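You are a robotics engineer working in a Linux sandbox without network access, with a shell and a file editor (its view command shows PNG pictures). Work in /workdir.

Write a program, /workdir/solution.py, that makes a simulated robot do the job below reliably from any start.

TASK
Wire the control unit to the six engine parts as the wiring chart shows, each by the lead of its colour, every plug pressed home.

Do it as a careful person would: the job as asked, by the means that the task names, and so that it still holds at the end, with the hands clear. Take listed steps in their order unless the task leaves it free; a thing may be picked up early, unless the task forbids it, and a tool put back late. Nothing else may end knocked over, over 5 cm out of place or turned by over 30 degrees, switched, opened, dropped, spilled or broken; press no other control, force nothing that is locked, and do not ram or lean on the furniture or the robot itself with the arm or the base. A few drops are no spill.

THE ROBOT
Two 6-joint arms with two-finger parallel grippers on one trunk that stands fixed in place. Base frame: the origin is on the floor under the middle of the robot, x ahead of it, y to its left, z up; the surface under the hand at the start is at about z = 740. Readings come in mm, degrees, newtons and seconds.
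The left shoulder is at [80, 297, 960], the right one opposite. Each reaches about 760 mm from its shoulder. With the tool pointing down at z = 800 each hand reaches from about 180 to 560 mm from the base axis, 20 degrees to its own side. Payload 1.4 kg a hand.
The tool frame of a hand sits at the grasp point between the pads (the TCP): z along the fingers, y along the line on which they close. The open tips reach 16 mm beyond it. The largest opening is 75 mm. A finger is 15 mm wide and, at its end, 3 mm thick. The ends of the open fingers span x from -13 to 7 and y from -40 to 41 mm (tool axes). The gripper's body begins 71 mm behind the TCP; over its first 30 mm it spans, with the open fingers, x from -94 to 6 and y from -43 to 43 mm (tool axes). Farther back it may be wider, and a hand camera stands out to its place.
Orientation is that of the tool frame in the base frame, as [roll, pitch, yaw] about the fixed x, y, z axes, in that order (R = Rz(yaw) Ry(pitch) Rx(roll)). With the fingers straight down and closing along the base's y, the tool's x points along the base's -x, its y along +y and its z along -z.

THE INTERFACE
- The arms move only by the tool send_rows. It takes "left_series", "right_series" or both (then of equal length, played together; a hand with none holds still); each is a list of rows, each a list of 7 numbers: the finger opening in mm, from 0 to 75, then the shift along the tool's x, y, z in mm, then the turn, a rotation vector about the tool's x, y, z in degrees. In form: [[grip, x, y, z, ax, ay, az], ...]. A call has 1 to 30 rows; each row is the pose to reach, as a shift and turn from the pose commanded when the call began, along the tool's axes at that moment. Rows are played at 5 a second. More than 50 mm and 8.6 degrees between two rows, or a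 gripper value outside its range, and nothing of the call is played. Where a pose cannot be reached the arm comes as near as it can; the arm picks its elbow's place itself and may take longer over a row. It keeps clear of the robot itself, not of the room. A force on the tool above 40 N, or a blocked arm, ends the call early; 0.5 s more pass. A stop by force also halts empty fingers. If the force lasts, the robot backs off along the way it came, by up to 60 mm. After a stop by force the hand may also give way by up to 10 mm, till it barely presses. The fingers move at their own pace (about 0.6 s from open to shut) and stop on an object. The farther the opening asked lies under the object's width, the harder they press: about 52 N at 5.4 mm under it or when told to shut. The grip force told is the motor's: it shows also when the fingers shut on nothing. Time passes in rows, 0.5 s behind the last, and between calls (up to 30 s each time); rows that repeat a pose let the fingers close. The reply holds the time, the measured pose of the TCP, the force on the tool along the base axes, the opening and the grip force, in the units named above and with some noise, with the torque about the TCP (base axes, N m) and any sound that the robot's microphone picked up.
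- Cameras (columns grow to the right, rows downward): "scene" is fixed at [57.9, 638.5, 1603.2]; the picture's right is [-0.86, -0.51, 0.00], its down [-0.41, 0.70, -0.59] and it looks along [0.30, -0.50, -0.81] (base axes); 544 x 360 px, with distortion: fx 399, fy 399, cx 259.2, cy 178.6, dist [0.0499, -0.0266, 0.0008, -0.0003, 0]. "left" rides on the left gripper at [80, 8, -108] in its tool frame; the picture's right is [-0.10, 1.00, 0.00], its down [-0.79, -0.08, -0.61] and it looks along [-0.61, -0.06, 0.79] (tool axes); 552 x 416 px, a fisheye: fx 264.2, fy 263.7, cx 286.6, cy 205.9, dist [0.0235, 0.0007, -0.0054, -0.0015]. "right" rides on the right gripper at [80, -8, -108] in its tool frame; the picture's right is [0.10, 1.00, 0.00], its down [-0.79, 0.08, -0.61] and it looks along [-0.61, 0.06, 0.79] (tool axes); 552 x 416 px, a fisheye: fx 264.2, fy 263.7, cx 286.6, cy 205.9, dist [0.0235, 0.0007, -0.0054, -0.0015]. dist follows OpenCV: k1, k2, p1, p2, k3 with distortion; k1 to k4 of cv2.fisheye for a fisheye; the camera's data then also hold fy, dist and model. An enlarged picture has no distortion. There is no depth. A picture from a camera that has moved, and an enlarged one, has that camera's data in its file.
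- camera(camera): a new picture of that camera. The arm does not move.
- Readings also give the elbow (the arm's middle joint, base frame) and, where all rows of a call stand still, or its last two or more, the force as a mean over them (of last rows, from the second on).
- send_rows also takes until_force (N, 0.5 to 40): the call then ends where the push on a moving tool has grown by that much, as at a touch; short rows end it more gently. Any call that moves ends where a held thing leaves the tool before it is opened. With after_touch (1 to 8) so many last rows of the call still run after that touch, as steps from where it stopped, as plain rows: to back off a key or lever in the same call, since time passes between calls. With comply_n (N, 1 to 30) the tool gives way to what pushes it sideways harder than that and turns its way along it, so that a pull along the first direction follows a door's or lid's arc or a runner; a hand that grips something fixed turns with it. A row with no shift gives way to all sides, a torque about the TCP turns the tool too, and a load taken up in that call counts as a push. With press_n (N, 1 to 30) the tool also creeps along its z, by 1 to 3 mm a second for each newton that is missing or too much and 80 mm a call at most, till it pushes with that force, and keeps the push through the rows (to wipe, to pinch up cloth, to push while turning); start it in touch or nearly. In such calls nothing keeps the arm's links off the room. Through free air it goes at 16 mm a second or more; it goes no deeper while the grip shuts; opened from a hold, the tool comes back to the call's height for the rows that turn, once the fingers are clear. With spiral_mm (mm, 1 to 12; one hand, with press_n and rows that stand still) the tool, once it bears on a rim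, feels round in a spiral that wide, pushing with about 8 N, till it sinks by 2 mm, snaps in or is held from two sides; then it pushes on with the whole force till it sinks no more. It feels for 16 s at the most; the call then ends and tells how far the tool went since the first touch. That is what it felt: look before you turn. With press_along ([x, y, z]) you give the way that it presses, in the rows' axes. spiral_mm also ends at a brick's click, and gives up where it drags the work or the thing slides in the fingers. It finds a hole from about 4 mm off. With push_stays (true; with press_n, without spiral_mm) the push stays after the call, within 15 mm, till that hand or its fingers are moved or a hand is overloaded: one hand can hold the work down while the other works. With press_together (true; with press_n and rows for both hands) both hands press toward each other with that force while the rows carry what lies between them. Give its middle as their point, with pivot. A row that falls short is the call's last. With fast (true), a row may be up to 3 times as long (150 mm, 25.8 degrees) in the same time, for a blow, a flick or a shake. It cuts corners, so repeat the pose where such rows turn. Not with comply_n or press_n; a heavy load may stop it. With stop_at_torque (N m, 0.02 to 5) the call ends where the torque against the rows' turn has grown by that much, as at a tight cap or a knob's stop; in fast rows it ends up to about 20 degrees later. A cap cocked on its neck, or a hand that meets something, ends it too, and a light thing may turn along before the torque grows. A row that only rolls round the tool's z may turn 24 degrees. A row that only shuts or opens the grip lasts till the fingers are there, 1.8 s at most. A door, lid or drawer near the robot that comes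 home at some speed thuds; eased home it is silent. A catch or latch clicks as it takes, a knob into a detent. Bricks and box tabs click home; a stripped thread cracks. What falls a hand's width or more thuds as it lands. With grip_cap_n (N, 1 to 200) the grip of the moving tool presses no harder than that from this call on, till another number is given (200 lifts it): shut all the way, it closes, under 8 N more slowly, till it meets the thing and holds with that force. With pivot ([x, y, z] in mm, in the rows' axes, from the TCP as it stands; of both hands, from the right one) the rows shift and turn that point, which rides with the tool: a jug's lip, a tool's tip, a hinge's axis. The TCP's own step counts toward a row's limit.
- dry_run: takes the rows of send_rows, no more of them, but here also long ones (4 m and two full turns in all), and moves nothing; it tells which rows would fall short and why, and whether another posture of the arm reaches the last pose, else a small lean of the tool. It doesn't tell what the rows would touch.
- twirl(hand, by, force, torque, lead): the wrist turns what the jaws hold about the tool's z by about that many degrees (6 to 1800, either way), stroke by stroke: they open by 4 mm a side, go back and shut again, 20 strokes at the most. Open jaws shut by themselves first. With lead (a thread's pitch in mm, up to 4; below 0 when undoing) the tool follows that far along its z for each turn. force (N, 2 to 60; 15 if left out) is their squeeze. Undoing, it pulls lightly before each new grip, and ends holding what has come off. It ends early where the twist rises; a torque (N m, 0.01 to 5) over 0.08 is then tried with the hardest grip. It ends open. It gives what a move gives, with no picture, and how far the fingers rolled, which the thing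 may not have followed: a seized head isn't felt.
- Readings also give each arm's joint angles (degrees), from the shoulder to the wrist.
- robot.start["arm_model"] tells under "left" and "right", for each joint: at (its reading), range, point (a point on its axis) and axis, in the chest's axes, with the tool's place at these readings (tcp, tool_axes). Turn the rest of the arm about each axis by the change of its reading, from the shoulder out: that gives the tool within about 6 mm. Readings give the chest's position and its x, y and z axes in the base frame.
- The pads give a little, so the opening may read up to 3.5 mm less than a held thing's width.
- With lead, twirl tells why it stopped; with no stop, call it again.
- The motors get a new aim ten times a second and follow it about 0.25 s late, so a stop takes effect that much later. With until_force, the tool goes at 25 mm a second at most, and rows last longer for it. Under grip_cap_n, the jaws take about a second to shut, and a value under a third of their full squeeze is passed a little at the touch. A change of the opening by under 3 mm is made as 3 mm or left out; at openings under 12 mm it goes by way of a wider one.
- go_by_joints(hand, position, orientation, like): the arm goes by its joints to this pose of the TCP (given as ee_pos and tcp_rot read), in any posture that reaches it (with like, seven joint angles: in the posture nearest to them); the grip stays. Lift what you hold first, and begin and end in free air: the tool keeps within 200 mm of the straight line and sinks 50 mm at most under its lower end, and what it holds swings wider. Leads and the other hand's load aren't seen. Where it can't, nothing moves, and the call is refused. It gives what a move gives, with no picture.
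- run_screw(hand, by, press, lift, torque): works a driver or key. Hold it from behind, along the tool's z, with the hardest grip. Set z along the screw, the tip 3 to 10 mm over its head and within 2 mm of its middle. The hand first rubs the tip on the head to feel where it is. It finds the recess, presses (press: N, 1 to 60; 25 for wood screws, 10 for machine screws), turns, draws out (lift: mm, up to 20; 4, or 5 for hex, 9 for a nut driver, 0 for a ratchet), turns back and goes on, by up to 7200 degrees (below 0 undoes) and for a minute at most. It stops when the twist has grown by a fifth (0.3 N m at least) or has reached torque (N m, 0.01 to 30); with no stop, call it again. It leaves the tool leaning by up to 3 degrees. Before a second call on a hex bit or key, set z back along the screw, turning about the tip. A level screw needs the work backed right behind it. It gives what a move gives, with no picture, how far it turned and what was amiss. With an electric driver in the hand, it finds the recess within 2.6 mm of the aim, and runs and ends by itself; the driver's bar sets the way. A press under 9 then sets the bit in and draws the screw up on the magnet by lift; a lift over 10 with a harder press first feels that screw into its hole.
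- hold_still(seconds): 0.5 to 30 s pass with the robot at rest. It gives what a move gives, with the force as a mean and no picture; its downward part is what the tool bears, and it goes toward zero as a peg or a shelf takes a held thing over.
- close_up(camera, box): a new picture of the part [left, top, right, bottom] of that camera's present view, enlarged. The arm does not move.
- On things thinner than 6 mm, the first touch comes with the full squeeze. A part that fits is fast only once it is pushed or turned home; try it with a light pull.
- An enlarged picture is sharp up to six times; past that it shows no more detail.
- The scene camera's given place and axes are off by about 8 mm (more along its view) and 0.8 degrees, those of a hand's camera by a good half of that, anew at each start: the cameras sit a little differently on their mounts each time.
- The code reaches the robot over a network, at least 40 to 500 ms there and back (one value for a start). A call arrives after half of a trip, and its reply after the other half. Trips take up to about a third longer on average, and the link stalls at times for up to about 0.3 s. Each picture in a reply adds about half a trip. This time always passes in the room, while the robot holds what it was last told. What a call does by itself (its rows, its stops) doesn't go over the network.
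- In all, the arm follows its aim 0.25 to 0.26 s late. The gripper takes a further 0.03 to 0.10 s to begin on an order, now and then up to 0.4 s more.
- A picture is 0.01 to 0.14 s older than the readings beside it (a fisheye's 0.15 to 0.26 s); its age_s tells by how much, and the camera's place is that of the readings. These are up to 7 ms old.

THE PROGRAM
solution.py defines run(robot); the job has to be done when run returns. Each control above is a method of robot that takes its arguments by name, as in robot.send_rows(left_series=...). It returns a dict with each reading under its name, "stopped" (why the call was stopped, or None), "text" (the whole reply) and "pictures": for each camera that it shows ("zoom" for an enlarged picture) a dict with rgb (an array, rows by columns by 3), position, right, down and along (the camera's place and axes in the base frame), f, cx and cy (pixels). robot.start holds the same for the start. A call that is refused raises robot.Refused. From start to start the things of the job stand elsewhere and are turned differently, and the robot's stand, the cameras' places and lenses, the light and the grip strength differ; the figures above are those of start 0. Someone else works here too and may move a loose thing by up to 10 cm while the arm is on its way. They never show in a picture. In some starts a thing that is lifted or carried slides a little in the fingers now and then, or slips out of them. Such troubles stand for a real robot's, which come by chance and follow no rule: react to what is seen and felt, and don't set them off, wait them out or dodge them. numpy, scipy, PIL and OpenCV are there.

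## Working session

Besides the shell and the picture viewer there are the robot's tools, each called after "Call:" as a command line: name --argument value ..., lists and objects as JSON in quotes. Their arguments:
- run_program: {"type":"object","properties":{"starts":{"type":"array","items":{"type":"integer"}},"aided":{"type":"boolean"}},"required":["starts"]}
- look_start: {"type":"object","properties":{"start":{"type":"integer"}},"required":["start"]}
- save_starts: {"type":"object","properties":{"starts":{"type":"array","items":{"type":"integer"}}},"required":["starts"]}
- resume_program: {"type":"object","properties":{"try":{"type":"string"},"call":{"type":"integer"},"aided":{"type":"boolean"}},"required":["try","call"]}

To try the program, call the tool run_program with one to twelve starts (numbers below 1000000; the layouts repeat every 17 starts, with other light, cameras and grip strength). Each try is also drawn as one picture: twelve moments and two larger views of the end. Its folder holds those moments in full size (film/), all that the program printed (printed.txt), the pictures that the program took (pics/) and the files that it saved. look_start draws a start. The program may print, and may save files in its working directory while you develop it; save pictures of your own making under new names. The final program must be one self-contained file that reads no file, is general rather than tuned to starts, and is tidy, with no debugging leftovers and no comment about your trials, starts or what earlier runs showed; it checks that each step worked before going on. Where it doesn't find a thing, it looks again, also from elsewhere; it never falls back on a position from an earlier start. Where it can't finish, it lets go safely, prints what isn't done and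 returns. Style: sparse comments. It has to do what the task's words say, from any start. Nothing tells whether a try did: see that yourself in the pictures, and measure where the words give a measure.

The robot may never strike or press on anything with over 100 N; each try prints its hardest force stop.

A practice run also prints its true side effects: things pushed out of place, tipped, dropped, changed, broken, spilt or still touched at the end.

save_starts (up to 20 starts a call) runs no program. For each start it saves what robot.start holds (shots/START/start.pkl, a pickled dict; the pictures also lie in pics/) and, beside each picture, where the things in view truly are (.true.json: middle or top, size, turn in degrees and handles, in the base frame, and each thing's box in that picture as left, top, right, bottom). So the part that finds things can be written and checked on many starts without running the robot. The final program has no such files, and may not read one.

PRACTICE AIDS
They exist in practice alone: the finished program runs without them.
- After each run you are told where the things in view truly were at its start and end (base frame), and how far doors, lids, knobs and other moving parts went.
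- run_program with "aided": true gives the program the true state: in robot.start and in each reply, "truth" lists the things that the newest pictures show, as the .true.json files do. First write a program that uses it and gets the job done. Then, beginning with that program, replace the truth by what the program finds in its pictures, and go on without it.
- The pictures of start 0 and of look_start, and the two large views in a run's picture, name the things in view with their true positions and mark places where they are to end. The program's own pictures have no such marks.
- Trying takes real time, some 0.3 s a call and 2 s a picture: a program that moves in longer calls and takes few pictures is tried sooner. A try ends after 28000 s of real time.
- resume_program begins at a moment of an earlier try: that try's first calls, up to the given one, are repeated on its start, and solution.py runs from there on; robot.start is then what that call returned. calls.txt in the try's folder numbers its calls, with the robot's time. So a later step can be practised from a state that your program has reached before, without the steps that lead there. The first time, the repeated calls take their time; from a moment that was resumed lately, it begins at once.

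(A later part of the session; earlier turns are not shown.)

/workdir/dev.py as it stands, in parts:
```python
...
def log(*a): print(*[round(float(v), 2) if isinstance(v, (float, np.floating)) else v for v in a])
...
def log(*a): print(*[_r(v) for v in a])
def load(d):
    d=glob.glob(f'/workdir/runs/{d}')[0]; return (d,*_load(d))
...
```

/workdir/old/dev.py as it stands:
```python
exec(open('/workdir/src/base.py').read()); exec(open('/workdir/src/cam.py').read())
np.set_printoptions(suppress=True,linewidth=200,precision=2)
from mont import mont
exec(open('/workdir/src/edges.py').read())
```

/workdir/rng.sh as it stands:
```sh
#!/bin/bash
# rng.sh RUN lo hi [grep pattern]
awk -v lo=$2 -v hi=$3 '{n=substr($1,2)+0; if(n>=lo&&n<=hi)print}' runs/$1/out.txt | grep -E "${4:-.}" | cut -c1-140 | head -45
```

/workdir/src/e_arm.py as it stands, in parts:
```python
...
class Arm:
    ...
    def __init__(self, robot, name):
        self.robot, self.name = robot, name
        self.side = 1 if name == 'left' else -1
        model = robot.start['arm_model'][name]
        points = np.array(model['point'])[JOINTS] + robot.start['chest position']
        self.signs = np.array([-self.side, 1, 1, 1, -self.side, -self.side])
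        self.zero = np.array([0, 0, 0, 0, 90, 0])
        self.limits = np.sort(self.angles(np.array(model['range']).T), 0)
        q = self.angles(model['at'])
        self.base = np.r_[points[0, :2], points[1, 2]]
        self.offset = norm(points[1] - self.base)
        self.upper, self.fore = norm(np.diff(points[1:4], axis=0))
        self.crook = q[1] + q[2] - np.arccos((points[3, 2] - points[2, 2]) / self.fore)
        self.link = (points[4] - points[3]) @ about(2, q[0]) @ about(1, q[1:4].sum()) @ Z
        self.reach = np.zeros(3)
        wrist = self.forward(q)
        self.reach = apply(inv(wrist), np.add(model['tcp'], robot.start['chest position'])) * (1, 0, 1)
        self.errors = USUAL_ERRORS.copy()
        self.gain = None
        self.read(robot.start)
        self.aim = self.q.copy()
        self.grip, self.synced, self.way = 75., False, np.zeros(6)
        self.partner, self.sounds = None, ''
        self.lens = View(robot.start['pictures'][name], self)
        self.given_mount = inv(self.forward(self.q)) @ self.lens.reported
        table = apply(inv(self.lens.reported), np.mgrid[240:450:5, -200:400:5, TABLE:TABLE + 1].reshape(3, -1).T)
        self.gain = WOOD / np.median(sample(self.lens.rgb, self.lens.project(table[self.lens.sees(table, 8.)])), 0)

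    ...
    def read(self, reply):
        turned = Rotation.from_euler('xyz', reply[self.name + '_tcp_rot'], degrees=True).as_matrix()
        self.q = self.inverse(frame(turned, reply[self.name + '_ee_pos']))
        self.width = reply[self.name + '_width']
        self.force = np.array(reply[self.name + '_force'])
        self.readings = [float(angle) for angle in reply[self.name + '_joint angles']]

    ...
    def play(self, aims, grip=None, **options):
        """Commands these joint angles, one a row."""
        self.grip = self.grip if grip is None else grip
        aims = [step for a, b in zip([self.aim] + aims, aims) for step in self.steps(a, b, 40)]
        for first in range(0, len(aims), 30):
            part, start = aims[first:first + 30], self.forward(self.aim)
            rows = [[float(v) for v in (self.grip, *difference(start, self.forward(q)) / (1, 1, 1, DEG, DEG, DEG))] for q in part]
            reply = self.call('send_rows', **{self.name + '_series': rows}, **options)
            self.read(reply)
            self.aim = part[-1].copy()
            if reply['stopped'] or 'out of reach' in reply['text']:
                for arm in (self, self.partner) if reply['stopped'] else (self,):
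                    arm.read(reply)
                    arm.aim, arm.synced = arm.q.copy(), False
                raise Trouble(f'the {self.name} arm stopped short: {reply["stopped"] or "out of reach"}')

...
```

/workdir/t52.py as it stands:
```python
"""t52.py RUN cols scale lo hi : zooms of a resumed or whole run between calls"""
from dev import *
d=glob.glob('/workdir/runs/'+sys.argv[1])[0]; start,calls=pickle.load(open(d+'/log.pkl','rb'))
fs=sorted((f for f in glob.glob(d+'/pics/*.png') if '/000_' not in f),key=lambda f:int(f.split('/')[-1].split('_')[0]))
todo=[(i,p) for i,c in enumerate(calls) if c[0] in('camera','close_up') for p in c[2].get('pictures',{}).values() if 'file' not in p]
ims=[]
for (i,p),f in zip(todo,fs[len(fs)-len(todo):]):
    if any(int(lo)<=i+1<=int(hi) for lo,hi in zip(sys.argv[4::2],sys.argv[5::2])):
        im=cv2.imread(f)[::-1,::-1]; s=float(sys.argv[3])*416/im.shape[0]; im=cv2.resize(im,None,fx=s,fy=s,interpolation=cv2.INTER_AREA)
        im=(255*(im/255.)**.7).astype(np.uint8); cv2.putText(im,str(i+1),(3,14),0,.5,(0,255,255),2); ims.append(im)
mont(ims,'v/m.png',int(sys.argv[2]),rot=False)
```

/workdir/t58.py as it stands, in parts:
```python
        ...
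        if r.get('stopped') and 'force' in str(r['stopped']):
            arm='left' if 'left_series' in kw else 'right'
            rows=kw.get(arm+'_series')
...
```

View /workdir/v/m.png

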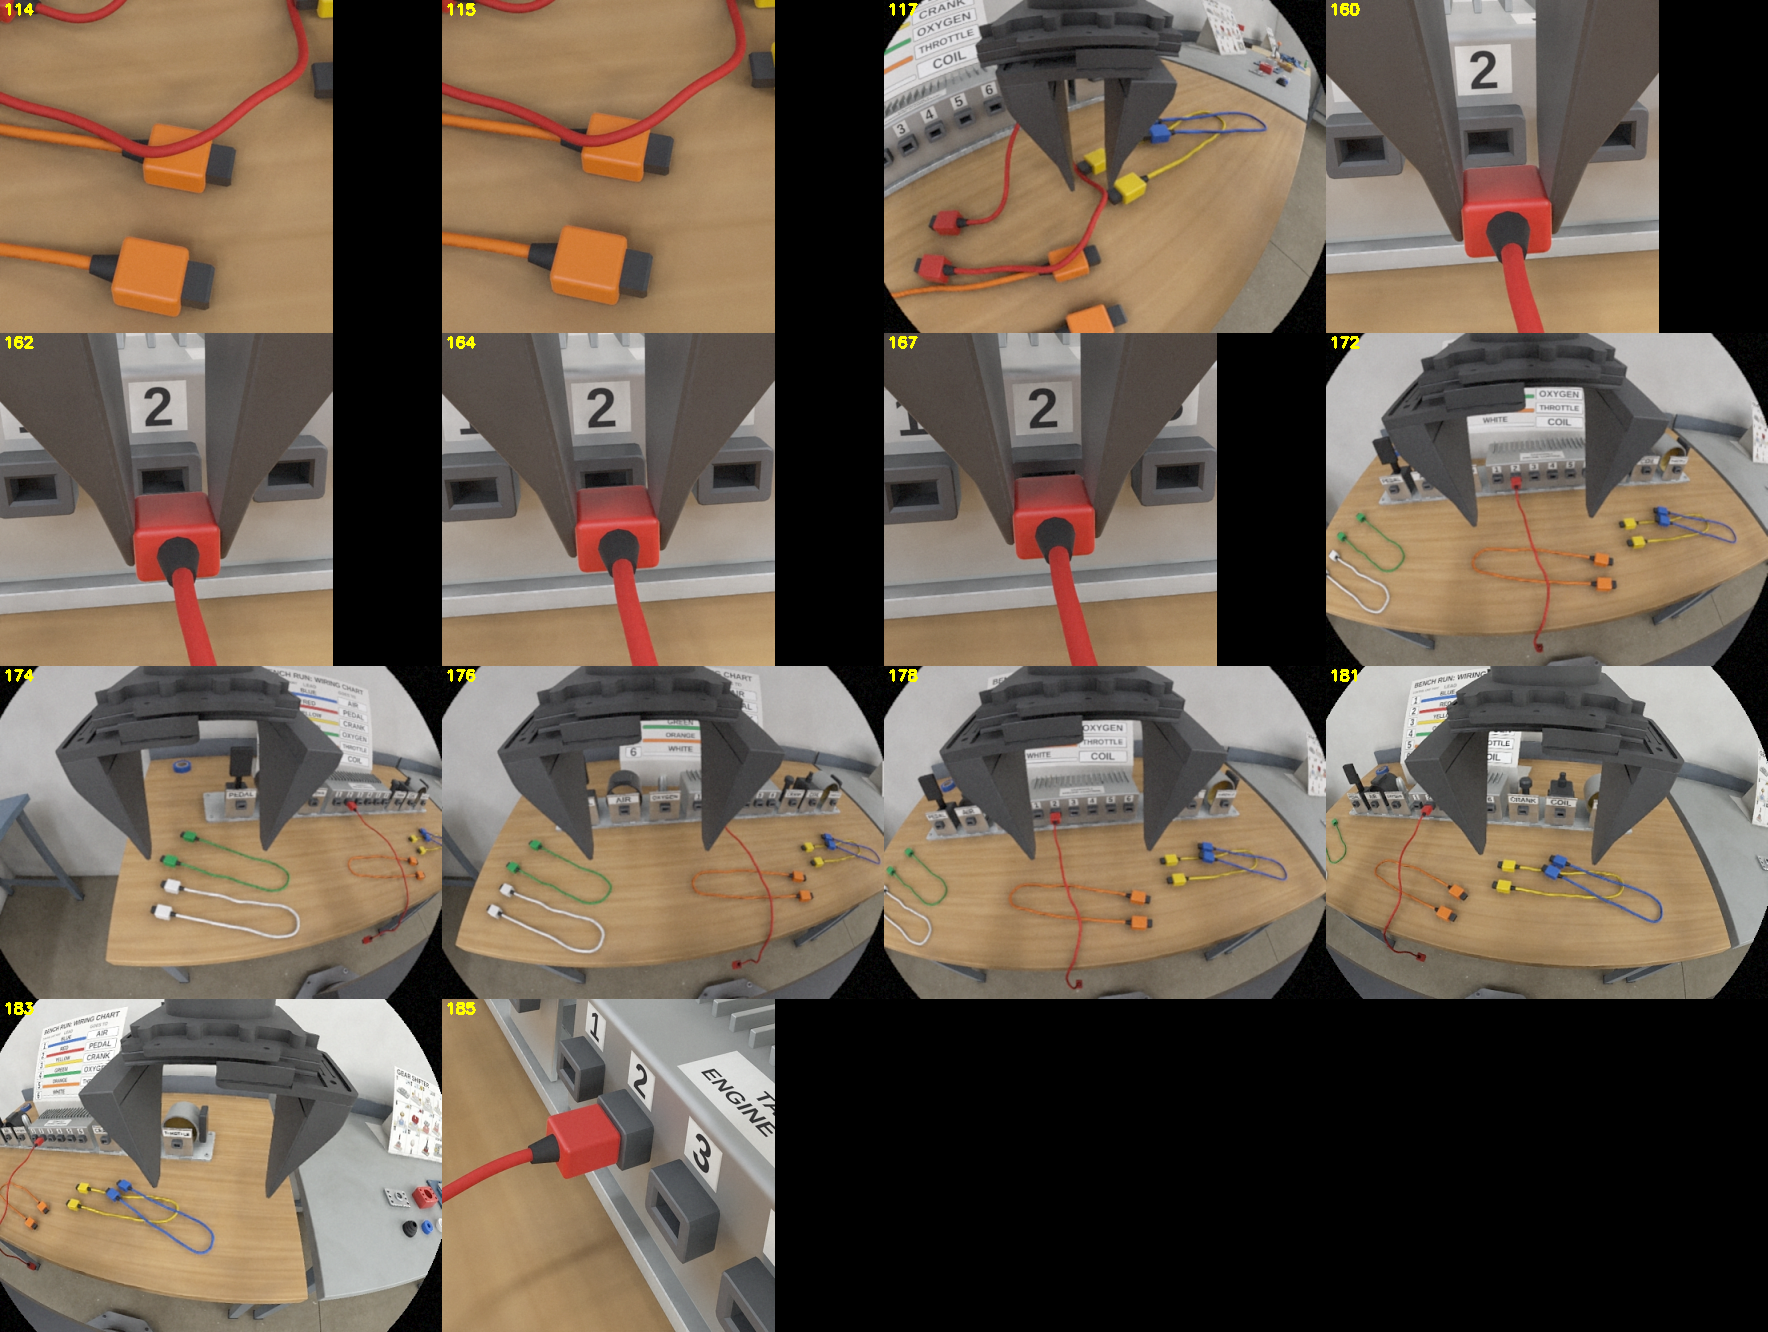

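```bash
cd /workdir && ./rng.sh 045_start155 815 870 'PLAN|TROUBLE|HEARD|SEATED|lay|pinch|lag'; python3 - <<'E'
from dev import *
start,calls=pickle.load(open('runs/045_start155/log.pkl','rb'))
for i in range(836,853):
    n,kw,r=calls[i]; a='left' if 'left_series' in kw else 'right'
    print(i+1,n,a,r.get(a+'_ee_pos'),r.get(a+'_joint angles'),r.get(a+'_width'),len(kw.get(a+'_series',[])),r['text'][:230].replace('\n',' ') if 'out of reach' in r.get('text','') else '')
print(start['arm_model']['left']['range'])
E
./rng.sh 045_start76 1000 1060 'PLAN|TROUBLE|down|best'; ./rng.sh 045_start86 865 925 'PLAN|TROUBLE|down|best'; python3 t52.py 045_start76 5 0.7 1005 1050; cp v/m.png v/a.png; python3 t52.py 045_start86 5 0.7 870 916; cp v/m.png v/b.png; python3 -c "
import cv2,numpy as np
a=cv2.imread('v/a.png');b=cv2.imread('v/b.png');w=max(a.shape[1],b.shape[1])
cv2.imwrite('v/m.png',np.vstack([np.pad(x,((0,0),(0,w-x.shape[1]),(0,0))) for x in (a,b)]))"
```

```text
[821] PLAN stage yellow left [-174.72 -213.38] ([-250.   25.] -50.0 225.0 0.01 0.74 73.41 73.41)
[829] pinch 2.9 [ 0.42 -0.37  4.33] [-0.7  1.2  5.5]
[844] TROUBLE the left arm stopped short: out of reach
[846] TROUBLE in recover the left arm stopped short: out of reach
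[848] TROUBLE in recover the left arm stopped short: out of reach
[860] PLAN stage yellow left [-243.67   26.05] ([-250.   25.] -50.0 225.0 1.3 2.03 -91.66 -91.66)
[868] pinch 2.9 [ 1.56 -2.14  5.9 ] [-0.1  2.2 10.9]
837 send_rows left [374.2, -4.4, 1059.2] [48.9, 24.7, 0.0, 58.1, 73.3, 91.4, -48.0] 2.3 5 
838 send_rows left [376.5, -20.9, 1056.2] [51.2, 24.4, 0.0, 60.5, 71.5, 91.8, -67.7] 2.3 5 
839 send_rows left [378.6, -24.3, 1058.2] [51.5, 24.4, 0.0, 60.6, 71.1, 92.0, -71.6] 2.3 1 
840 send_rows left [378.6, -24.4, 1058.4] [51.5, 24.4, 0.0, 60.6, 71.1, 92.0, -71.6] 2.3 4 
841 send_rows left [245.7, 135.3, 795.4] [49.6, 19.3, 0.0, 128.6, 39.4, 87.4, -73.4] 2.6 30 
842 send_rows left [237.6, 145.2, 757.3] [48.4, 30.0, 0.0, 126.0, 38.8, 85.6, -75.3] 2.6 8 
843 send_rows left [237.4, 145.3, 757.5] [48.4, 30.0, 0.0, 126.0, 38.9, 85.6, -75.2] 21.5 4 
844 send_rows left [231.2, 147.6, 779.9] [49.0, 25.6, 0.0, 126.0, 44.0, 85.5, -74.9] 21.5 6 time_s: 1502.9 left_ee_pos: [231.2, 147.6, 779.9] left_tcp_rot: [-163.8, 0.2, 56.7] left_force: [0.9, 0.0, -1.5] left_ft_torque: [-0.01, -0.08, -0.01] left_width: 21.5 left_gripper_force: 0.1 left_joint angles: [49.0, 25.6, 0.0, 1
845 send_rows left [229.6, 148.6, 780.4] [49.0, 25.6, 0.0, 126.0, 44.3, 85.3, -74.9] 30.4 4 
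846 send_rows left [229.6, 148.6, 780.4] [49.0, 25.6, 0.0, 126.0, 44.3, 85.3, -74.9] 30.4 6 time_s: 1505.3 left_ee_pos: [229.6, 148.6, 780.4] left_tcp_rot: [-163.4, 0.3, 56.8] left_force: [1.1, -0.8, -1.6] left_ft_torque: [-0.03, 0.01, 0.0] left_width: 30.4 left_gripper_force: 0.0 left_joint angles: [49.0, 25.6, 0.0, 126
847 send_rows left [229.6, 148.6, 780.4] [49.0, 25.6, 0.0, 126.0, 44.3, 85.3, -74.9] 30.4 4 
848 send_rows left [229.6, 148.6, 780.4] [49.0, 25.6, 0.0, 126.0, 44.3, 85.3, -74.9] 30.4 6 time_s: 1507.5 left_ee_pos: [229.6, 148.6, 780.4] left_tcp_rot: [-163.4, 0.3, 56.8] left_force: [0.8, -1.2, -0.6] left_ft_torque: [0.01, -0.01, -0.04] left_width: 30.4 left_gripper_force: 0.0 left_joint angles: [49.0, 25.6, 0.0, 1
849 send_rows left [210.8, 616.3, 979.2] [-62.1, 15.2, 0.0, 86.5, 71.3, 81.9, -61.2] 74.8 27 
850 go_by_joints right [292.7, -447.4, 1011.3] [-31.4, -3.4, 0.0, 100.1, 68.2, 89.1, -10.0] 74.8 0 
851 camera right None None None 0 
852 send_rows left [220.0, 376.3, 982.8] [-23.4, -22.4, 0.0, 120.9, 70.4, 86.3, -23.1] 74.8 9 
853 camera right None None None 0 
[[-148.0, 173.0], [-88.0, 118.0], [0.0, 0.0], [2.0, 175.0], [-88.0, 88.0], [2.0, 178.0], [-118.0, 118.0]]
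[1008] best 2.13 6
[1008] PLAN white [-123.05 -285.13] -107.07 left (31 False 0) 6 2.13
[1020] down 0.29 -18 4.0 [0.16 4.86 4.98] [1.2 1.9 5.5]
[1020] TROUBLE the fingers do not get down beside the white plug
[1027] best 5.89 6
[1027] PLAN white [-127.49 -284.68] -106.6 left (31 False 0) 6 5.89
[1038] down 0.29 -24 4 [-8.87  4.49  5.5 ] [-0.8  5.6  4.5]
[1038] TROUBLE the fingers do not get down beside the white plug
[1045] best 8.91 6
[1045] PLAN white [-128.84 -286.38] -103.83 left (31 False 0) 6 8.91
[1053] down 0.29 0 4 [0.13 0.3  6.02] [ 0.4 -0.3  3.6]
[1053] TROUBLE the fingers do not get down beside the white plug
[1060] best 10.1 COIL
[876] best 2.65 5
[876] PLAN orange [-111.09 -307.77] -40.83 left (31 False 0) 5 2.65
[887] down 0.34 -28 4.0 [-0.38 -3.59  8.4 ] [-4.2  3.8  4.2]
[887] TROUBLE the fingers do not get down beside the orange plug
[894] best 5.69 5
[894] PLAN orange [-111.81 -306.36] -40.41 left (31 False 0) 5 5.69
[905] down 0.34 -24 4 [ 0.67 -2.96  8.12] [-3.5  5.   1.1]
[905] TROUBLE the fingers do not get down beside the orange plug
[912] best 8.67 5
[912] PLAN orange [-111.89 -306.31] -40.48 left (31 False 0) 5 8.67
[920] down 0.34 0 4 [ 1.07 -0.79  8.26] [ 0.9 -0.5  5.1]
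[920] TROUBLE the fingers do not get down beside the orange plug
```

View /workdir/v/m.png

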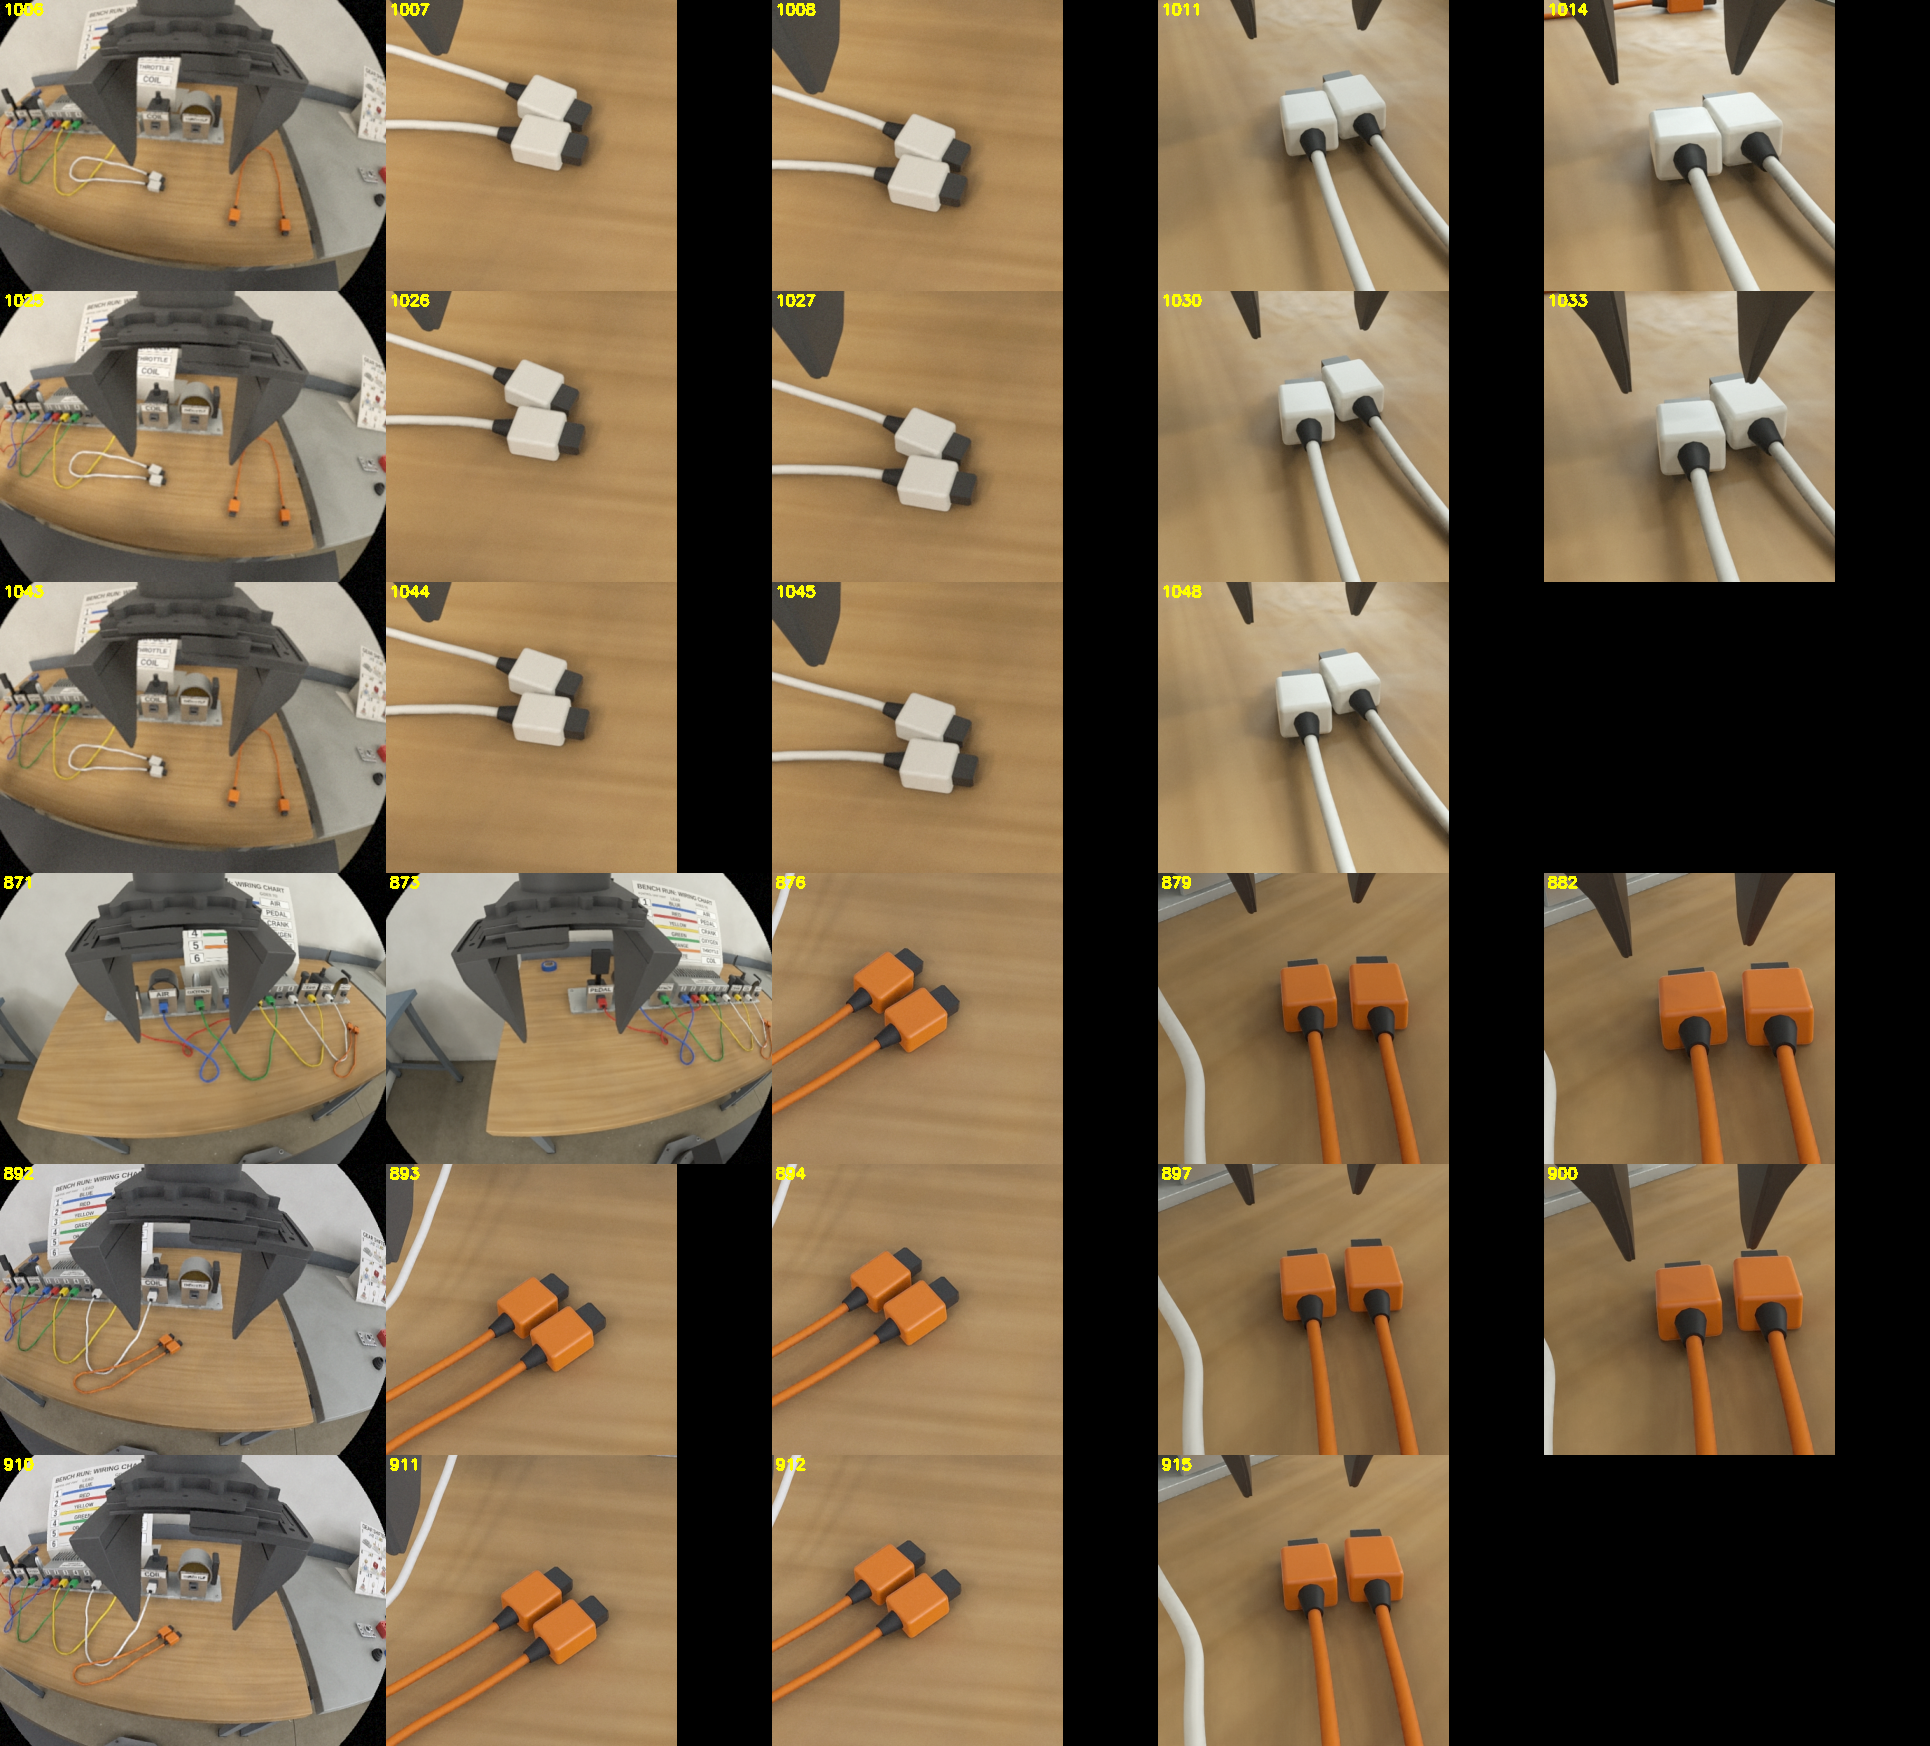

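```bash
cd /workdir && for d in runs/03[018]_* runs/04[25]_*; do grep -H -B2 -A2 "HEARD.*thud" $d/out.txt | cut -c6-150; done | head -60; cat runs/03[018]_*/out.txt runs/04[25]_*/out.txt | grep TROUBLE | sed -E 's/^\[[0-9]+\] TROUBLE //; s/(red|blue|green|yellow|white|orange|left|right)/X/; s/(PEDAL|AIR|OXYGEN|CRANK|COIL|THROTTLE)//; s/[-0-9.\[]+//g' | cut -c1-50 | sort | uniq -c | sort -rn; head -c 600 runs/045_start76/calls.txt; grep -c . runs/045_start76/calls.txt; grep -i -m3 snap runs/045_start76/calls.txt
```

```text
030_start45/out.txt-[363] recentre 0.88 [ 3 -4] 0.0
030_start45/out.txt-[368] pinch 3.1 [3.77 0.5  2.38] [-0.4  0.2  4. ]
030_start45/out.txt:[374] HEARD thud
030_start45/out.txt-[381] STEP red
030_start45/out.txt-[384] inspect red 0.62 0.98 [472.47 191.02 743.85] [-40.22   1.52  -1.45]
030_start49/out.txt-[776] recentre 0.9 [1 2] 0.0
030_start49/out.txt-[783] pinch 2.2 [ 1.28  0.61 -1.43] [-3.3 -0.5  6.5]
030_start49/out.txt:[787] HEARD thud
030_start49/out.txt-[795] STEP white
030_start49/out.txt-[806] legs orange ((1.98 [-180. -534.]) (1.98 [-240. -528.]))
031_start59/out.txt-[42] recentre 0.89 [0 0] 0.03
031_start59/out.txt-[49] pinch 2.7 [1.54 0.14 0.2 ] [-2.9  0.8 10.2]
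031_start59/out.txt:[53] HEARD thud
031_start59/out.txt-[66] STEP red
031_start59/out.txt-[77] legs blue ((1.99 [ -26. -236.]) (1.99 [ -70. -226.]))
031_start62/out.txt-[1091] pinch 2.7 [0.24 0.69 1.4 ] [ 0.1 -1.1  6. ]
031_start62/out.txt-[1105] STEP white
031_start62/out.txt:[1106] HEARD thud, thud, thud
031_start62/out.txt-[1118] best inf None
031_start62/out.txt-[1129] legs blue ((1.96 [ -8. -92.]))

031_start62/out.txt-[1477] pinch 2.5 [ 3.48 -4.25  3.11] [-1.2 -0.7  1.5]
031_start62/out.txt-[1490] STEP blue
031_start62/out.txt:[1491] HEARD thud
031_start62/out.txt-[1493] inspect blue 0.66 0.89 [308.61 266.16 748.53] [106.57   2.38   1.14]
031_start62/out.txt-[1493] best 7.21 AIR
031_start79/out.txt-[1616] lay [-175.  285.] [ 35.38   0.   -42.  ] 13.0
031_start79/out.txt-[1628] STEP blue
031_start79/out.txt:[1629] HEARD thud
031_start79/out.txt-[1631] inspect blue 0.49 0.76 [299.2  328.7  754.34] [113.81   7.2   71.51]
031_start79/out.txt-[1631] best 19.26 None
042_start94/out.txt-[389] recentre 0.87 [2 3] 0.0
042_start94/out.txt-[396] pinch 1.9 [ 0.2   1.84 -0.59] [-5.6 -0.1  8.5]
042_start94/out.txt:[408] HEARD thud
042_start94/out.txt-[409] STEP blue
042_start94/out.txt-[413] inspect blue 0.77 0.99 [349.39 -11.51 748.77] [80.15 -0.69 -1.64]
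     60 audit  
     59 no way to move the X lead
     47 no clear way for the X arm
     33 audit: not home  None
     30 no loose X plug in sight
     25 the X plug is not held squarely
     23 the fingers did not get the X cable alone
     22 the X arm stopped short: out of reach
     16 the fingers do not get down beside the X plug
     16 no room for the hand at the X plug
     13 the X plug does not go into socket 
     13 the X arm cannot reach that far
     12 the X arm stopped short: stopped in row  (left han
     11 the X lead is no longer there
     10 the X plug is no longer there
      9 the X plug did not tip over
      8 the X lead is caught
      7 the X plug has moved
      5 the X plug does not sit in the fingers
      5 the X arm stopped short: stopped in row  (right ha
      5 on edge
      5 draw        ]
      4 in recover the X arm stopped short: out of reach
      2 draw         ]
      1 unplug 
      1 the fingers missed the plug in socket 
      1 draw     ]
      1 audit: not home  
1 2.2 s send_rows
2 4.8 s send_rows
3 5.5 s go_by_joints
4 5.6 s camera
5 7.3 s close_up
6 9.7 s send_rows
7 9.8 s camera
8 12.5 s send_rows
9 12.5 s camera
10 16.8 s send_rows
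11 16.9 s camera
12 20.4 s send_rows
13 20.4 s camera
14 23.9 s send_rows
15 27.0 s send_rows
16 27.8 s go_by_joints
17 27.9 s camera
18 29.7 s close_up
19 32.4 s send_rows
20 32.5 s camera
21 37.0 s send_rows
22 37.1 s camera
23 42.0 s send_rows
24 42.1 s camera
25 44.8 s send_rows
26 44.9 s camera
27 48.6 s send_rows
28 48.8 s camera
29 51.4 s send_rows
30 51.5 s camera
31 54.9 s send_rows
32 54.9 s camera
33 58.3 s s1335
```

```bash
cd /workdir && ls && wc -l src/* && cat build.sh
```

```text
__pycache__
at.sh
ba.pkl
build.sh
colours.pkl
dev.py
exp
flat.pkl
ins.py
key.sh
last.sh
maps.py
mkstates.py
mont.py
old
pics
pics.py
resume.txt
rng.sh
runs
shots
sim.py
solution.py
src
start0
summ.py
t1.py
t10.py
t11.py
t12.py
t13.py
t14.py
t15.py
t16.py
t17.py
t18.py
t19.py
t2.py
t20.py
t21.py
t22.py
t23.py
t24.py
t25.py
t26.py
t27.py
t28.py
t29.py
t3.py
t30.py
t31.py
t32.py
t33.py
t34.py
t35.py
t36.py
t37.py
t38.py
t39.py
t4.py
t40.py
t41.py
t42.py
t43.py
t44.py
t45.py
t46.py
t5.py
t50.py
t51.py
t52.py
t53.py
t54.py
t55.py
t56.py
t57.py
t58.py
t6.py
t7.py
t8.py
t9.py
v
x1.py
x2.py
x3.py
x4.py
x5.py
   142 src/a_base.py
   215 src/b_view.py
   100 src/c_bench.py
   141 src/d_plug.py
   272 src/e_arm.py
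   109 src/f_room.py
   121 src/g_map.py
    63 src/h_find.py
   193 src/i_plan.py
   270 src/j_lay.py
   662 src/k_job.py
    88 src/z_dev.py
  2376 total
#!/bin/bash
# usage: build.sh [extra file]  -> dev build
cd /workdir; cat src/[a-y]_*.py $1 src/z_dev.py > solution.py; python3 -m py_compile solution.py && wc -l solution.py
```

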